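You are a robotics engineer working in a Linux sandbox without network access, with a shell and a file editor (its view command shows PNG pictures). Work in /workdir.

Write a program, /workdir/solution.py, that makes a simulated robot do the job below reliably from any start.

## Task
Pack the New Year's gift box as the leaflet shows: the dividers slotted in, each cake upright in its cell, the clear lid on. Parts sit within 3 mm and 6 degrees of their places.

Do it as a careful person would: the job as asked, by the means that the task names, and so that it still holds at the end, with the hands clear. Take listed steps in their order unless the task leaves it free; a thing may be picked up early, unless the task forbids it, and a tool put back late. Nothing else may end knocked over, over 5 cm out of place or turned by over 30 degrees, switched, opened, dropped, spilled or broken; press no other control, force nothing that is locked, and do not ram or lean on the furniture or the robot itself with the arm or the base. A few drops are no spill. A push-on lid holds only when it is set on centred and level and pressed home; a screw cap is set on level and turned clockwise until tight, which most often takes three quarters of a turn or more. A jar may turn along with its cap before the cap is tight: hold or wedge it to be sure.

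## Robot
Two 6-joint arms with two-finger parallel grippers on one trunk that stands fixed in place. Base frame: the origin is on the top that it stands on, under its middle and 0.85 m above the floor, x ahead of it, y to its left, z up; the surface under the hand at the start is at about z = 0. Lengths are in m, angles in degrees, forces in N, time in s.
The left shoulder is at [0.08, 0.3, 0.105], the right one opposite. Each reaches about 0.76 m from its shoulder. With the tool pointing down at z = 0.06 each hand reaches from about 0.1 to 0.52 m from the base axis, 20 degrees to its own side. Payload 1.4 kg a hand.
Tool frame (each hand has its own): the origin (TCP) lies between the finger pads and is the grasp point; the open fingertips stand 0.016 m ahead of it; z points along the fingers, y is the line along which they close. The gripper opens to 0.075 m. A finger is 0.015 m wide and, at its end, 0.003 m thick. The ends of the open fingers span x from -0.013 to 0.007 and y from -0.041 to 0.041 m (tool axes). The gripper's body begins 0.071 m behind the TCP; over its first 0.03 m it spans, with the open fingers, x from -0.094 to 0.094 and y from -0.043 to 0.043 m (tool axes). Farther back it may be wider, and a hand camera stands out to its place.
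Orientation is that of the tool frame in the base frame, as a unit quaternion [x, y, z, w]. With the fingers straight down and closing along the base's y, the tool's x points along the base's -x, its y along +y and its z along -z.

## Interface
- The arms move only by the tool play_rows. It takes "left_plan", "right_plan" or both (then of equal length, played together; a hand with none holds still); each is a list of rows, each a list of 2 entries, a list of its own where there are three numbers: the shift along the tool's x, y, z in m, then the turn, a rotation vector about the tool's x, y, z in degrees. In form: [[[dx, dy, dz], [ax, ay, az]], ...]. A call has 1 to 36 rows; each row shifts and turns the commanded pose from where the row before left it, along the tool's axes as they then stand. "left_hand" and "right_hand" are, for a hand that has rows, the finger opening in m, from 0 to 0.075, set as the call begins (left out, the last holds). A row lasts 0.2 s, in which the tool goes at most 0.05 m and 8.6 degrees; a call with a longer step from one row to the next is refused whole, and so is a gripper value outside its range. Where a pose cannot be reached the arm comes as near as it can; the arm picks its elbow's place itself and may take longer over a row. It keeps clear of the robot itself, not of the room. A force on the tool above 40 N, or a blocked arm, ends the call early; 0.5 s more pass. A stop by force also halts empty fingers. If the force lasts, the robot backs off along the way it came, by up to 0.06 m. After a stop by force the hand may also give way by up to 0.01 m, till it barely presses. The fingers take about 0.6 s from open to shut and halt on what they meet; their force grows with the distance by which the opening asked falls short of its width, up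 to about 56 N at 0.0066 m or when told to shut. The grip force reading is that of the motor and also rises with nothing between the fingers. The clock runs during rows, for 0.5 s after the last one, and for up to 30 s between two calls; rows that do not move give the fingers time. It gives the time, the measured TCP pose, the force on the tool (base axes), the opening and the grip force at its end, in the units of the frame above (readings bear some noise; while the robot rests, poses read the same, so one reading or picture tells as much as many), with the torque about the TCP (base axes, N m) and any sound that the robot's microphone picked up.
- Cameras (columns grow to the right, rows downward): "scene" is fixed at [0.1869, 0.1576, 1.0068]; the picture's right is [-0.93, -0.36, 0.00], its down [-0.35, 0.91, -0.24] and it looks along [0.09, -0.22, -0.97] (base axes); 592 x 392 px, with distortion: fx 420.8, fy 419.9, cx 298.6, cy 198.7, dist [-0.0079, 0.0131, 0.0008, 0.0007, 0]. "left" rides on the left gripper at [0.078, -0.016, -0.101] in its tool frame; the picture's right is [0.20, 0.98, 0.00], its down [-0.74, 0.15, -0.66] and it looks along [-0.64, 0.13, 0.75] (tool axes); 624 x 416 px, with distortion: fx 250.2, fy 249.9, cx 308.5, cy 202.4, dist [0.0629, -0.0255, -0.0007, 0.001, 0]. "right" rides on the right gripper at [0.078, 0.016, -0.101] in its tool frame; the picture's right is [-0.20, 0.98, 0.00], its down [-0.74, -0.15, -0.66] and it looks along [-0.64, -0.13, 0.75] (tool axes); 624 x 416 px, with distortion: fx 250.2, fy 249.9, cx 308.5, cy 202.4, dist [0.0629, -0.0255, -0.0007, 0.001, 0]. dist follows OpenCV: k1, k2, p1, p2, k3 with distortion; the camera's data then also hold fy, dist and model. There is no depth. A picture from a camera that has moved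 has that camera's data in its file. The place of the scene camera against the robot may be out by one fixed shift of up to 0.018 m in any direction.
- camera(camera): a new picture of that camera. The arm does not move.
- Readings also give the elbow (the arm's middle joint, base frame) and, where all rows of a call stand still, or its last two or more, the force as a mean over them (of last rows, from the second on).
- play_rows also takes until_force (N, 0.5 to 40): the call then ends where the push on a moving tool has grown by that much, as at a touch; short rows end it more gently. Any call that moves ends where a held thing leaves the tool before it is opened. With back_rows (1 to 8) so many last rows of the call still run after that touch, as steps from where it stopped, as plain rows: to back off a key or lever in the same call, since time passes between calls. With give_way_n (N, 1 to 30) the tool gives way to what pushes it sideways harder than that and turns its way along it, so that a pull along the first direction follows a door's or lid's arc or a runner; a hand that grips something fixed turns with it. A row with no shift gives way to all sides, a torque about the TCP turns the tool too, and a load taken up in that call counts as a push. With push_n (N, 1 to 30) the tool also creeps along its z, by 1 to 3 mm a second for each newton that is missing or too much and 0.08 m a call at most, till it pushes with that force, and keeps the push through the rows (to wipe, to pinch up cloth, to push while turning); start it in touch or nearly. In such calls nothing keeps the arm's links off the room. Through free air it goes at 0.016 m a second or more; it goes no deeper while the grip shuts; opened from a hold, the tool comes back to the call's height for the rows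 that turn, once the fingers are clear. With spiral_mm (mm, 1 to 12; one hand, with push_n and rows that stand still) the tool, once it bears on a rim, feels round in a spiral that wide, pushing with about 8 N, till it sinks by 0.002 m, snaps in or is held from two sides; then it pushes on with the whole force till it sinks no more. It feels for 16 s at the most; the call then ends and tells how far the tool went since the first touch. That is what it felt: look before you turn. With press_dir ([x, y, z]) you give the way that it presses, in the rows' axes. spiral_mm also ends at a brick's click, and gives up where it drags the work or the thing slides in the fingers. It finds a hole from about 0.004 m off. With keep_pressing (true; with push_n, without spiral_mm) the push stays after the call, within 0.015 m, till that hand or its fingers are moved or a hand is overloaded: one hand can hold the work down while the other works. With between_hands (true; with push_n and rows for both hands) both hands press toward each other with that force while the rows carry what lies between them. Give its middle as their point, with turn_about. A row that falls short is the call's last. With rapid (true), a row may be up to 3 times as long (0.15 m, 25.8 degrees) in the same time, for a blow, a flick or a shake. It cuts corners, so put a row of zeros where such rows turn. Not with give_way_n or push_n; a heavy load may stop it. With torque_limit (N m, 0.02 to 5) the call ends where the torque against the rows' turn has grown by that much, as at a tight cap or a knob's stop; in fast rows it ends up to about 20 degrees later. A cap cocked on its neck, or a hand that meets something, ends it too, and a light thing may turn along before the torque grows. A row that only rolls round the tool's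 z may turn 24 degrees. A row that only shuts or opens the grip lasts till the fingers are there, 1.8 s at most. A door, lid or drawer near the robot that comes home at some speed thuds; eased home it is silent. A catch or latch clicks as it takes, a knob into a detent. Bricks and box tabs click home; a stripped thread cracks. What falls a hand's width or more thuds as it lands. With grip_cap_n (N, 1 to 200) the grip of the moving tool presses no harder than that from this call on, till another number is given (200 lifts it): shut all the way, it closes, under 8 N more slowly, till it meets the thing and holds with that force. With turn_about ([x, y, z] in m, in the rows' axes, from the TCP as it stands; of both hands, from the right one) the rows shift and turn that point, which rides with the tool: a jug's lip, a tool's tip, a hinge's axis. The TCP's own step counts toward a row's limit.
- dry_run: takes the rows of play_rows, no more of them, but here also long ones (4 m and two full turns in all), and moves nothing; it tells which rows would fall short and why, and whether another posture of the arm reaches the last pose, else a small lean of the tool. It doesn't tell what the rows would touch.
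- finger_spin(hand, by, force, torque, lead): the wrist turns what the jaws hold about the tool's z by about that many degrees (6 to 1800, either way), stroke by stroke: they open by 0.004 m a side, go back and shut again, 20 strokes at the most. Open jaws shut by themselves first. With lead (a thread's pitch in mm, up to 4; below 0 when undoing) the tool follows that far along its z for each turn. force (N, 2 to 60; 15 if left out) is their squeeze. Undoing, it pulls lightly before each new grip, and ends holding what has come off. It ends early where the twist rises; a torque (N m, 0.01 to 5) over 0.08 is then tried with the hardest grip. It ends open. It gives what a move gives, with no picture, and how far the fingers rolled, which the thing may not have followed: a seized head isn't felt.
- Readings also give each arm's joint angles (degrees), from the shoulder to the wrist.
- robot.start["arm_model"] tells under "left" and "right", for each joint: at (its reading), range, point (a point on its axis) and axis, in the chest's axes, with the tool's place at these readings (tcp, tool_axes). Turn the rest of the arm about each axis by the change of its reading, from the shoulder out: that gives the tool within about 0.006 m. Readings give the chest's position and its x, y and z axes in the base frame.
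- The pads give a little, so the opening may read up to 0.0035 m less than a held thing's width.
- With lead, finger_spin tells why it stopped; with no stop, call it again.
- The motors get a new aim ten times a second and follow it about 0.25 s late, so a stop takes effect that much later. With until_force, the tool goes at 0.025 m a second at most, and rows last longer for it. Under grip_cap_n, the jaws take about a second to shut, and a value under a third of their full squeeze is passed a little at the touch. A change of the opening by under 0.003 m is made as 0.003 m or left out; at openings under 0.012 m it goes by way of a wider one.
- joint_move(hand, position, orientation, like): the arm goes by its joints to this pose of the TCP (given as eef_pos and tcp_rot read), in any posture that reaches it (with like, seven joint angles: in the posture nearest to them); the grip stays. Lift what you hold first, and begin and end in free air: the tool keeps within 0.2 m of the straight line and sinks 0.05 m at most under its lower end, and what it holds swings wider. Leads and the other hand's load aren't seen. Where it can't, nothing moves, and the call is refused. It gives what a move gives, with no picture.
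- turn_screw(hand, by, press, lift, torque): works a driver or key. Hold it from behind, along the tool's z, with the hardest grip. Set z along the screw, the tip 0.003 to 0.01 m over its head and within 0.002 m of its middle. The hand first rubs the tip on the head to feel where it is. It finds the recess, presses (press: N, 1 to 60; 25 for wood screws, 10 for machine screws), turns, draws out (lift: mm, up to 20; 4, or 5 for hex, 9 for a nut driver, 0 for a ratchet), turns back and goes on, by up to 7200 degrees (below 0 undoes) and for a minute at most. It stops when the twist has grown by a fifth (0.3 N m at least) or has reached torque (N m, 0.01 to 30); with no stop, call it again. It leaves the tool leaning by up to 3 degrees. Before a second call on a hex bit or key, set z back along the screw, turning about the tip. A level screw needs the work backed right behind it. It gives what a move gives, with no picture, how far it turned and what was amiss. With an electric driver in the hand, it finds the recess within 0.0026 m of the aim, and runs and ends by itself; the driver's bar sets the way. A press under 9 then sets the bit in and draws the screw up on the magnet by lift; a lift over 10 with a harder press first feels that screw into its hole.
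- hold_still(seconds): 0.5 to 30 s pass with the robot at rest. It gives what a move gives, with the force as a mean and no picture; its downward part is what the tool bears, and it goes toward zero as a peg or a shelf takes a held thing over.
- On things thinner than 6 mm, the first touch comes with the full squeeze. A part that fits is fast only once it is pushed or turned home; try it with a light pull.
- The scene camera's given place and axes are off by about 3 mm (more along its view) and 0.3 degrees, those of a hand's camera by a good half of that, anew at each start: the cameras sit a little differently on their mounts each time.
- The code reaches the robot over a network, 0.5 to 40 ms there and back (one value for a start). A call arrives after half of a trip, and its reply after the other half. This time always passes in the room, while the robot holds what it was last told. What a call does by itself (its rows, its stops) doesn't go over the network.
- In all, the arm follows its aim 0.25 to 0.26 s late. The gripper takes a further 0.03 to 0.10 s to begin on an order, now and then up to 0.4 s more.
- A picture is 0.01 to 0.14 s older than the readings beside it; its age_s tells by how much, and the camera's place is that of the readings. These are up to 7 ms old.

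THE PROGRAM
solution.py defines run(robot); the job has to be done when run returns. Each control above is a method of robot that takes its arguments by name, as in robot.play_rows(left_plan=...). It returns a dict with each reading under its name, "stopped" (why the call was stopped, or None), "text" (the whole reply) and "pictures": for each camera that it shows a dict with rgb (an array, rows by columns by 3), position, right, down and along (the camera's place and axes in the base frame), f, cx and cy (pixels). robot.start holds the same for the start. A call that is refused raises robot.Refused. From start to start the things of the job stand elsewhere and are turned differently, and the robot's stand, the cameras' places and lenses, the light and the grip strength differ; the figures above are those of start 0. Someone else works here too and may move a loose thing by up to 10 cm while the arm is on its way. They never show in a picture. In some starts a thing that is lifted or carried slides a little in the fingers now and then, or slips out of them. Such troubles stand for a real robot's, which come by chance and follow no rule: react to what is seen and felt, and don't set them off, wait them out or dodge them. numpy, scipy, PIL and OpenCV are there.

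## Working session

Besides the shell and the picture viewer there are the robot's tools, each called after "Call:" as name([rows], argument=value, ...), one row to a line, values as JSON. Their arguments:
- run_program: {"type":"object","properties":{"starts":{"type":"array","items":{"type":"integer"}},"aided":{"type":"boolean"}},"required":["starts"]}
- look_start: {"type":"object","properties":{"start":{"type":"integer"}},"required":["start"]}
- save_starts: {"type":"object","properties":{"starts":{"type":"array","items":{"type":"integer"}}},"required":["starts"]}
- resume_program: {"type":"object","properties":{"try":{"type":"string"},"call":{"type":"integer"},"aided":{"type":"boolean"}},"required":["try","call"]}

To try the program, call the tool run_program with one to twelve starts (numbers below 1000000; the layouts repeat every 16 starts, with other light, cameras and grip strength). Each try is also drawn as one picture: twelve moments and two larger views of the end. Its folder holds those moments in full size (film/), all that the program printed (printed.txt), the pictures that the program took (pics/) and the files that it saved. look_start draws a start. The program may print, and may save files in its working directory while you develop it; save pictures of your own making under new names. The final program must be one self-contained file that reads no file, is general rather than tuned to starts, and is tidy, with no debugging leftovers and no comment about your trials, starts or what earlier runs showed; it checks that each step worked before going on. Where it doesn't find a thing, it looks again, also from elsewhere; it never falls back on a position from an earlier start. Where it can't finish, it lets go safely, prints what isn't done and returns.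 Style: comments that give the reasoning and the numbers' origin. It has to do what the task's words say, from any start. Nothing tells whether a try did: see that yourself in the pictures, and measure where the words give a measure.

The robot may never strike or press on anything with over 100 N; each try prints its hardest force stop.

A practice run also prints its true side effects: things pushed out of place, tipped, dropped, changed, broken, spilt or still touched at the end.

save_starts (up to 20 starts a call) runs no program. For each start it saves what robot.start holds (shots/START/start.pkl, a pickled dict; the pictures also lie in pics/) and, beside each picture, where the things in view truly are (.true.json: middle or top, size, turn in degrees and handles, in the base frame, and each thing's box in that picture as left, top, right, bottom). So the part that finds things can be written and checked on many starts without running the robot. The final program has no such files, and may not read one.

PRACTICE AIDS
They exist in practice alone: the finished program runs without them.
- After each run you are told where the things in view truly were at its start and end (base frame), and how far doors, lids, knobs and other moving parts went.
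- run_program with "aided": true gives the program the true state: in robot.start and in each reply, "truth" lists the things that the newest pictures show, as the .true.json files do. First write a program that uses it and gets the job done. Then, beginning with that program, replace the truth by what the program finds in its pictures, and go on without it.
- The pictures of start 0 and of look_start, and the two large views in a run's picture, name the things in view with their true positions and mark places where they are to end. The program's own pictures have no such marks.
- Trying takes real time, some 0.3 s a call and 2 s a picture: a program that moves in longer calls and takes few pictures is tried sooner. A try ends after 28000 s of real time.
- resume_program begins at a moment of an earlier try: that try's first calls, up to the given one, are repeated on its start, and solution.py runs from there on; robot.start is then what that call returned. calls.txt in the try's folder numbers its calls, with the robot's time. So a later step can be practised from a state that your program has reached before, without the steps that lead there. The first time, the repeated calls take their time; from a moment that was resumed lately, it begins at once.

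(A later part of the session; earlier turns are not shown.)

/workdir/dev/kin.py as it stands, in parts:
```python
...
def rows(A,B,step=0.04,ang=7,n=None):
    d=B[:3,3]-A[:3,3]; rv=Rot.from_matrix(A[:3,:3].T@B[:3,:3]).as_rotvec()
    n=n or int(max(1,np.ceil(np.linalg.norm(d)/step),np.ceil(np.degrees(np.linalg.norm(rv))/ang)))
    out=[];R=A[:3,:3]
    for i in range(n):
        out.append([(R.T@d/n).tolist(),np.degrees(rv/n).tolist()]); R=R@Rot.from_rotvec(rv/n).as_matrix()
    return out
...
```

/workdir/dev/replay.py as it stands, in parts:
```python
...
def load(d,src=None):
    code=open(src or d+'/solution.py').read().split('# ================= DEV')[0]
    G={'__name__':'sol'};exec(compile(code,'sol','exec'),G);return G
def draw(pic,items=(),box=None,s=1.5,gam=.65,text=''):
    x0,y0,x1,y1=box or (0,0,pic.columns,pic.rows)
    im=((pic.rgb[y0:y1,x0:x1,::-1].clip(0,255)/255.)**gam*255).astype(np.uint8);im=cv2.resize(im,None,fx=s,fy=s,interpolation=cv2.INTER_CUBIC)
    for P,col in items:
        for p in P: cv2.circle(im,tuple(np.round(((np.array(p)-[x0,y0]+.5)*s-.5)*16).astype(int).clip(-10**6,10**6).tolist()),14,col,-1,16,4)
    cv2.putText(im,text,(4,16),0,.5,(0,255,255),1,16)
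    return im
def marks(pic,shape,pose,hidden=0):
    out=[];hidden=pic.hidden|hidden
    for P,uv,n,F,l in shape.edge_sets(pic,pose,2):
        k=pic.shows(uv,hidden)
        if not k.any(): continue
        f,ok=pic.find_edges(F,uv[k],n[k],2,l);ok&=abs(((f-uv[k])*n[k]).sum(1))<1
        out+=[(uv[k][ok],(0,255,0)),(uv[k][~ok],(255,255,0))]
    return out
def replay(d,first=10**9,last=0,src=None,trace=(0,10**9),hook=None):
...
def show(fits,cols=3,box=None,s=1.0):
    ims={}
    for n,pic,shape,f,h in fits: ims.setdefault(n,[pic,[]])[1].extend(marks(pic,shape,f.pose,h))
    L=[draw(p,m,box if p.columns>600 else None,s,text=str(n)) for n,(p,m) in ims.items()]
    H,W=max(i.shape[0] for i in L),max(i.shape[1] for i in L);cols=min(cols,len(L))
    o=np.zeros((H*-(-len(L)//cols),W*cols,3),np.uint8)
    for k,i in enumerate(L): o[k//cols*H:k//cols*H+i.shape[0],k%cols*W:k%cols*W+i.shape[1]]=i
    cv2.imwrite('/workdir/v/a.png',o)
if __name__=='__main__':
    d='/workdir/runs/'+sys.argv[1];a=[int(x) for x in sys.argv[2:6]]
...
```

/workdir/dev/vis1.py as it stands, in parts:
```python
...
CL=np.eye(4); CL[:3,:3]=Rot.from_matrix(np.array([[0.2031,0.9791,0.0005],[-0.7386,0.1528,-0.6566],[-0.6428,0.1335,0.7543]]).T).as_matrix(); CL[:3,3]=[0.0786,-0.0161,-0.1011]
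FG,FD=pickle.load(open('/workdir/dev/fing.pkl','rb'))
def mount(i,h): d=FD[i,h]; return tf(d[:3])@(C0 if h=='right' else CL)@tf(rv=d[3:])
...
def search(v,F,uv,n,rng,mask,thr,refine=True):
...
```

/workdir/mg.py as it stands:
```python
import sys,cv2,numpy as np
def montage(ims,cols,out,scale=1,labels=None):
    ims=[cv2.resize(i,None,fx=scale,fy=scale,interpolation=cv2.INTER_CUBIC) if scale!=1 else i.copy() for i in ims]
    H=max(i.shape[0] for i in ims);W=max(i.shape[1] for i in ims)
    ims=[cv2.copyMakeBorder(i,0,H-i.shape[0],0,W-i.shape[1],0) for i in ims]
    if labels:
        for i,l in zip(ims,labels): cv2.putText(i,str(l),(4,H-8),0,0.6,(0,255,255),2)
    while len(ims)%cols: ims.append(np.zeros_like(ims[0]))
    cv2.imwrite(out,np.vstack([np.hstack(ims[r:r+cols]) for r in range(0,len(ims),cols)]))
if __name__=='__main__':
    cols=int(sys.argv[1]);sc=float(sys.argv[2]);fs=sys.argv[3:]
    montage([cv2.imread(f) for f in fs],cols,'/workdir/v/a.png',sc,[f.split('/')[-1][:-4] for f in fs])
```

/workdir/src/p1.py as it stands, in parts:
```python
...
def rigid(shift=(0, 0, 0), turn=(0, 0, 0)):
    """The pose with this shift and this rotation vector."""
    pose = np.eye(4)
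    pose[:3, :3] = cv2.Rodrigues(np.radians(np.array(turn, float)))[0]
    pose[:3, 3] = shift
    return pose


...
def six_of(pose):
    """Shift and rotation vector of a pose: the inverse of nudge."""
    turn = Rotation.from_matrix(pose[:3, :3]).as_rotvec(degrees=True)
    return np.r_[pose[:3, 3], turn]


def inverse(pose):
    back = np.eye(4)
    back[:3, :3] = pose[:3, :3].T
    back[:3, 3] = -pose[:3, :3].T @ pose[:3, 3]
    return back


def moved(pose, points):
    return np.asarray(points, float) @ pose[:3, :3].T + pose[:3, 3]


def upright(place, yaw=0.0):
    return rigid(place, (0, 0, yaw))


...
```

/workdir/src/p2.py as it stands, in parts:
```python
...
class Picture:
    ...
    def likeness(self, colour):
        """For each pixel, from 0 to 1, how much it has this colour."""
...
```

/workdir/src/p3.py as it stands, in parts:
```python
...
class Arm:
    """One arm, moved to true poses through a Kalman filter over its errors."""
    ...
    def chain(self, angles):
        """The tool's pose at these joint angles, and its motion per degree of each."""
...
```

View /workdir/runs/008_start1/film.png

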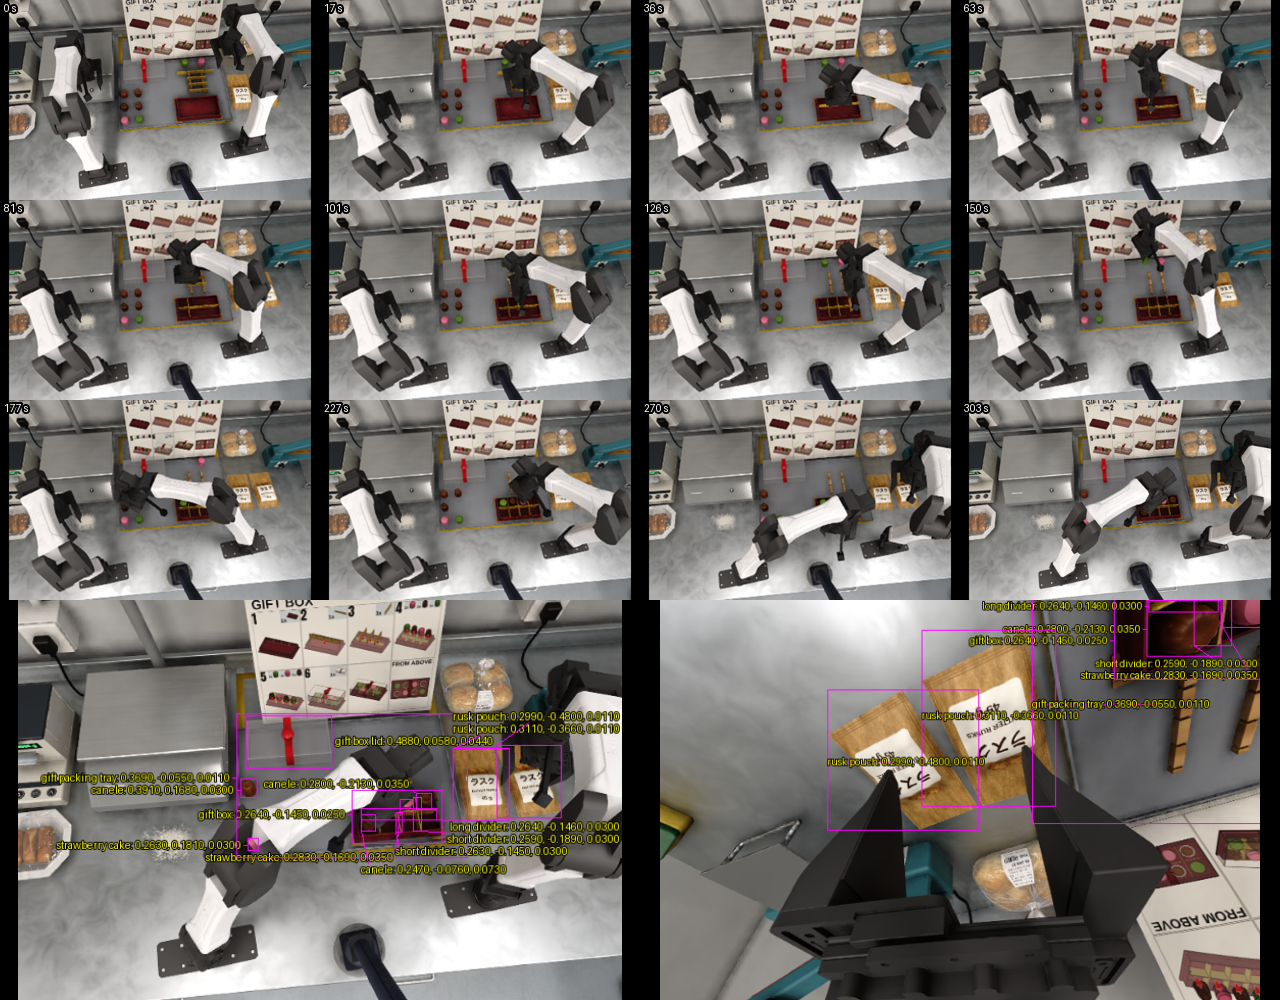

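```bash
cd /workdir && python3 - <<'E'
import pickle,glob
for d in sorted(glob.glob('runs/00[5-8]*')):
    try: s,L=pickle.load(open(d+'/log.pkl','rb'))
    except Exception as e: print(d,e);continue
    if len(L[0])!=3: continue
    o=[]
    for i,(n,k,r) in enumerate(L):
        if 'grip_cap_n' in k and k['grip_cap_n']<20:
            h='left' if 'left_plan' in k else 'right'
            o.append((i,h[0],k[h+'_hand'],k['grip_cap_n'],round(r[h+'_opening']*1000,1),r[h+'_grip_force'],round(r['time']-L[i-1][2]['time'],1),[ (round(L[j][2][h+'_opening']*1000,1),L[j][2][h+'_grip_force']) for j in range(i+1,min(i+8,len(L)),2)]))
    print(d)
    for x in o: print('  ',x)
s,L=pickle.load(open('runs/008_start1/log.pkl','rb'))
print(L[161][2]['text']); print(L[161][2].keys()); print([t for t in L[163][2]['truth'] if 'straw' in t['name']])
E
```

```text
Traceback (most recent call last):
  File "<stdin>", line 10, in <module>
KeyError: 'time'
```

```bash
cd /workdir && python3 - <<'E'
import pickle,glob
for d in sorted(glob.glob('runs/00[6-8]*')):
    try: s,L=pickle.load(open(d+'/log.pkl','rb'))
    except Exception as e: print(d,e);continue
    if len(L[0])!=3: continue
    o=[]
    for i,(n,k,r) in enumerate(L):
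        if 'grip_cap_n' in k and k['grip_cap_n']<20:
            h='left' if 'left_plan' in k else 'right'
            o.append((i,h[0],k[h+'_hand'],k['grip_cap_n'],round(r[h+'_opening']*1000,1),r[h+'_grip_force'],[ (round(L[j][2][h+'_opening']*1000,1),L[j][2][h+'_grip_force']) for j in range(i+1,min(i+8,len(L))) if h+'_opening' in L[j][2]]))
    print(d)
    for x in o: print('  ',x)
s,L=pickle.load(open('runs/008_start1/log.pkl','rb'))
print(L[161][2]['text']); print(L[161][2].keys()); print([t for t in L[163][2]['truth'] if 'straw' in t['name']]); print(L[163][2].keys(), L[163][2]['text'])
E
```

```text
runs/006_start1
   (116, 'l', 0.0, 3.5, 29.7, 1.7, [(28.9, 3.7), (28.9, 3.0), (28.9, 3.2), (28.9, 3.8)])
runs/006_start3
   (128, 'r', 0.0, 3.5, 27.3, 8.8, [(26.5, 6.2)])
runs/007_start0
runs/007_start1
runs/007_start4
runs/007_start8
runs/008_start0
runs/008_start1
   (109, 'r', 0.0, 3.5, 29.7, 2.5, [(29.7, 2.8), (29.7, 3.0), (29.7, 2.5), (29.7, 2.3)])
   (138, 'r', 0.0, 3.5, 28.6, 5.6, [(28.6, 5.9), (28.6, 5.5), (28.6, 5.7), (28.6, 5.4)])
   (161, 'r', 0.0, 3.5, 28.4, 13.8, [(25.9, 7.6), (25.9, 7.2), (25.9, 7.5), (25.9, 7.4)])
   (192, 'r', 0.0, 3.5, 28.1, 7.1, [(28.1, 6.5), (28.1, 6.8), (28.1, 7.1), (28.1, 7.0)])
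   (223, 'l', 0.0, 3.5, 28.1, 5.9, [(28.1, 6.5), (28.1, 6.0), (28.1, 6.1), (28.1, 6.1)])
runs/008_start4
   (120, 'l', 0.0, 3.5, 26.5, 14.4, [(25.4, 6.3), (25.4, 6.3), (25.4, 6.4), (25.4, 6.3)])
   (143, 'l', 0.0, 3.5, 28.3, 7.4, [(28.3, 7.9), (28.3, 7.3), (28.3, 7.0), (28.3, 7.4)])
   (166, 'r', 0.0, 3.5, 27.7, 12.1, [(26.4, 5.9), (26.4, 6.0), (26.4, 5.8), (26.4, 6.0)])
runs/008_start8
   (135, 'l', 0.0, 3.5, 27.7, 7.9, [(27.1, 5.2), (27.1, 4.6), (27.1, 4.6), (27.1, 4.9)])
   (156, 'l', 0.0, 3.5, 28.4, 5.9, [(28.4, 6.1), (28.4, 6.0), (28.4, 6.1), (28.4, 6.1)])
time: 206.7
left_eef_pos: [0.2468, 0.3709, 0.1519]
left_tcp_rot: [-0.174, 0.985, 0.002, -0.001]
left_contact_force: [4.4, 0.1, 2.3]
left_mean force: [4.54, 0.36, 2.45]
left_torque: [-0.04, -0.06, 0.07]
left_opening: 0.0751
left_grip_force: 0.1
left_joint angles: [-20.5, -5.9, 0.0, 104.1, 81.9, 90.3, -0.4]
left_elbow: [0.0531, 0.2979, 0.3681]
right_eef_pos: [0.4857, -0.2164, 0.0562]
right_tcp_rot: [-0.08, 0.984, 0.007, 0.157]
right_contact_force: [1.1, 1.2, 3.8]
right_mean force: [0.07, 1.05, 2.75]
right_torque: [-0.04, 0.08, -0.04]
right_opening: 0.0284
right_grip_force: 13.8
right_joint angles: [11.4, 29.8, 0.0, 82.1, 50.0, 91.3, 1.9]
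right_elbow: [0.208, -0.2699, 0.3339]
right joints allow a turn about the tool's z of: [120.0, -120.0]
chest position: [-0.0, -0.0002, 0.1051]
chest axes: [[1.0, 0.0, 0.0], [0.0, 1.0, 0.0], [0.0, 0.0, 1.0]]
dict_keys(['stopped', 'text', 'time', 'left_eef_pos', 'left_tcp_rot', 'left_contact_force', 'left_mean force', 'left_torque', 'left_opening', 'left_grip_force', 'left_joint angles', 'left_elbow', 'right_eef_pos', 'right_tcp_rot', 'right_contact_force', 'right_mean force', 'right_torque', 'right_opening', 'right_grip_force', 'right_joint angles', 'right_elbow', "right joints allow a turn about the tool's z of", 'chest position', 'chest axes', 'truth', 'pictures'])
[{'name': 'strawberry cake', 'centre': [0.484, -0.219, 0.058], 'size': [0.033, 0.033, 0.038], 'yaw': -6.0, 'tilt': 1, 'foot_top_z': [0.038, 0.077]}, {'name': 'strawberry cake', 'centre': [0.263, 0.181, 0.03], 'size': [0.033, 0.033, 0.038], 'yaw': -6.0, 'tilt': 0, 'foot_top_z': [0.011, 0.049]}]
dict_keys(['stopped', 'text', 'taken', 'truth', 'pictures']) taken
```

```bash
cd /workdir && cat src/p1.py src/p2.py src/p3.py src/p4.py > solution.py && cat >> solution.py <<'E'
PADS=(0,0,11)
def hand_pose(point, yaw, lean):
    return upright(point, yaw) @ rigid(turn=(0, 180 - lean, 0)) @ inverse(rigid(PADS))
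def run(robot):
    import re
    arm=Arm(robot,'left');foot=arm.pivots[0]*(1,1,0);first=True
    for bear in (-40,):
      for turn in (0,40,80):
        for z in (44,90,135):
            o=[]
            for lean in (0,8,16,24,32):
                pose=arm.chain(arm.angles)[0];rows=[];rs=list(range(280,100,-6))
                for r in rs:
                    g=hand_pose(moved(upright(foot,bear),(r,0,z)),bear+turn,lean)
                    s=six_of(inverse(pose)@g);rows.append([(s[:3]/1000).tolist(),s[3:].tolist()]);pose=g
                t=robot.dry_run(left_plan=rows)['text']
                if first or (turn,z,lean)==(0,44,24): print(t[:700]);first=False
                o.append(t)
            import pickle;pickle.dump(o,open(f'dry_{turn}_{z}.pkl','wb'))
E
```

```text
(no output)
```

Call:
run_program(starts=[8], aided=true)

```text
start 8: the program ran to its end; ended at 1 s after 45 calls; force stops 0; side effects: none; picture: runs/009_start8/film.png
truly, at the start (base frame, m): long divider middle [0.48, -0.06, 0.025], turned -83.0 degrees; short divider middle [0.448, -0.064, 0.025], turned -83.0 degrees; short divider middle [0.417, -0.068, 0.025], turned -83.0 degrees; short divider middle [0.385, -0.072, 0.025], turned -83.0 degrees; green tea cake middle [0.234, 0.188, 0.03], turned 7.0 degrees; canele middle [0.354, 0.266, 0.03], turned 7.0 degrees; strawberry cake middle [0.534, -0.089, 0.03], turned 7.0 degrees; canele middle [0.29, 0.258, 0.03], turned 7.0 degrees; canele middle [0.361, 0.203, 0.03], turned 7.0 degrees; strawberry cake middle [0.226, 0.25, 0.03], turned 7.0 degrees; canele middle [0.298, 0.196, 0.03], turned 7.0 degrees; green tea cake middle [0.524, -0.009, 0.03], turned 7.0 degrees; gift box lid middle [0.473, 0.181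, 0.044], turned -83.0 degrees; rusk pouch middle [0.396, -0.272, 0.011], turned -85.0 degrees; shop scale tare button middle [0.35, 0.403, 0.064], slid to -0.0 (shut 0.0, open 0.002); rusk pouch middle [0.41, -0.386, 0.011], turned -80.0 degrees
truly, at the end (base frame, m): long divider middle [0.48, -0.06, 0.025], turned -83.0 degrees; short divider middle [0.448, -0.064, 0.025], turned -83.0 degrees; short divider middle [0.417, -0.068, 0.025], turned -83.0 degrees; short divider middle [0.385, -0.072, 0.025], turned -83.0 degrees; green tea cake middle [0.234, 0.188, 0.03], turned 7.0 degrees; canele middle [0.354, 0.266, 0.03], turned 7.0 degrees; strawberry cake middle [0.534, -0.089, 0.03], turned 7.0 degrees; canele middle [0.29, 0.258, 0.03], turned 7.0 degrees; canele middle [0.361, 0.203, 0.03], turned 7.0 degrees; strawberry cake middle [0.226, 0.25, 0.03], turned 7.0 degrees; canele middle [0.298, 0.196, 0.03], turned 7.0 degrees; green tea cake middle [0.524, -0.009, 0.03], turned 7.0 degrees; gift box lid middle [0.473, 0.181, 0.044], turned -83.0 degrees; rusk pouch middle [0.396, -0.272, 0.011], turned -85.0 degrees; shop scale tare button middle [0.35, 0.403, 0.064], slid to -0.0 (shut 0.0, open 0.002); rusk pouch middle [0.41, -0.386, 0.011], turned -80.0 degrees
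truly, parts that move: shop scale tare button slides from 0 (shut) to 2 (open) mm: -0 at the start, -0 to -0 on the way, -0 at the end
left hand would fall short: row 24, 25, 26, 27, 28, 29, 30 (row 24: the arm would meet the robot's body; short by 0.008 m and 0.0 degrees; no clear posture reaches the last pose from here; it does with the tool turned by [-3.0, 30.0, 0.0] degrees about the base axes)
left hand would fall short: row 14, 15, 16, 17, 18, 19, 20, 21, 22, 23, 24, 25, 26, 27, 28, 29, 30 (row 14: the arm would meet the robot's body; short by 0.008 m and 0.0 degrees; no clear posture reaches the last pose from here)
```

```bash
cd /workdir && python3 - <<'E'
import pickle,re,numpy as np
rs=list(range(280,100,-6))
for turn in (0,40,80):
  for z in (44,90,135):
    o=[]
    for lean,t in zip((0,8,16,24,32),pickle.load(open(f'runs/009_start8/dry_{turn}_{z}.pkl','rb'))):
        m=re.search(r'\(row (\d+): ([^;]*)',t)
        if not m: o.append('ok');continue
        r=rs[int(m[1])-1];l=np.radians(lean);b=78*np.cos(l)+112*np.sin(l)
        cam=np.hypot(r-b*np.cos(np.radians(turn)),b*np.sin(np.radians(turn)))
        w=np.hypot(r-240*np.sin(l)*np.cos(np.radians(turn)),240*np.sin(l)*np.sin(np.radians(turn)))
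        o.append('%d(c%.0f w%.0f %s)'%(r,cam,w,m[2][-10:]))
    print(turn,z,*o)
E
```

```text
0 44 142(c64 w142 bot's body) 160(c67 w127 bot's body) 184(c78 w118 bot's body) 202(c85 w104 bot's body) 214(c89 w87 bot's body)
0 90 ok 112(c19 w79 bot's body) 142(c36 w76 bot's body) 172(c55 w74 bot's body) 196(c71 w69 bot's body)
0 135 ok ok ok ok ok
40 44 ok ok 106(c72 w70 bot's body) 124(c83 w80 bot's body) 130(c87 w88 bot's body)
40 90 ok ok ok ok ok
40 135 ok ok ok ok ok
80 44 124(c135 w124 bot's body) 124(c141 w123 bot's body) 130(c153 w135 bot's body) 130(c159 w148 bot's body) 130(c164 w165 bot's body)
80 90 106(c120 w106 bot's body) 112(c132 w111 bot's body) 112(c140 w120 bot's body) 112(c147 w135 bot's body) 112(c153 w154  shoulder))
80 135 118(c130 w118  shoulder)) 112(c132 w111  shoulder)) 124(c148 w130  shoulder)) 142(c167 w158  shoulder)) 172(c195 w195  shoulder))
```

```bash
cd /workdir && cat > dev/lk.py <<'E'
import sys;sys.path.insert(0,'/workdir/dev')
from replay import *
def grab(run,ns,src=None):
    out={}
    def stop(G,R,S): R.log=R.log[:max(ns)+1]
    G,R,S,fits=replay('/workdir/runs/'+run,min(ns),max(ns),src,(0,0),stop)
    for n,pic,shape,f,h in fits:
        if n in ns: out[n]=(pic,shape,f,h)
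    return G,out
if __name__=='__main__':
    G,o=grab(sys.argv[1],[int(x) for x in sys.argv[2:]]);L=[];B=(215,130,385,300)
    pickle.dump({n:p.rgb for n,(p,*_) in o.items()},open('/tmp/rgb.pkl','wb'))
    A=[draw(p,marks(p,s,f.pose,h),B,1.9,text=str(n)) for n,(p,s,f,h) in o.items()]
    K=[cv2.cvtColor(cv2.resize((p.likeness(s.colour)[B[1]:B[3],B[0]:B[2]]*255).astype(np.uint8),None,fx=1.9,fy=1.9),8) for n,(p,s,f,h) in o.items()]
    cv2.imwrite('/workdir/v/a.png',np.vstack([np.hstack(A),np.hstack(K)]))
E
python3 dev/lk.py 008_start1 121 148 155 171 173
```

```text
0 > survey
0 > park right
put again green tea cake
put again strawberry cake
end of log
```

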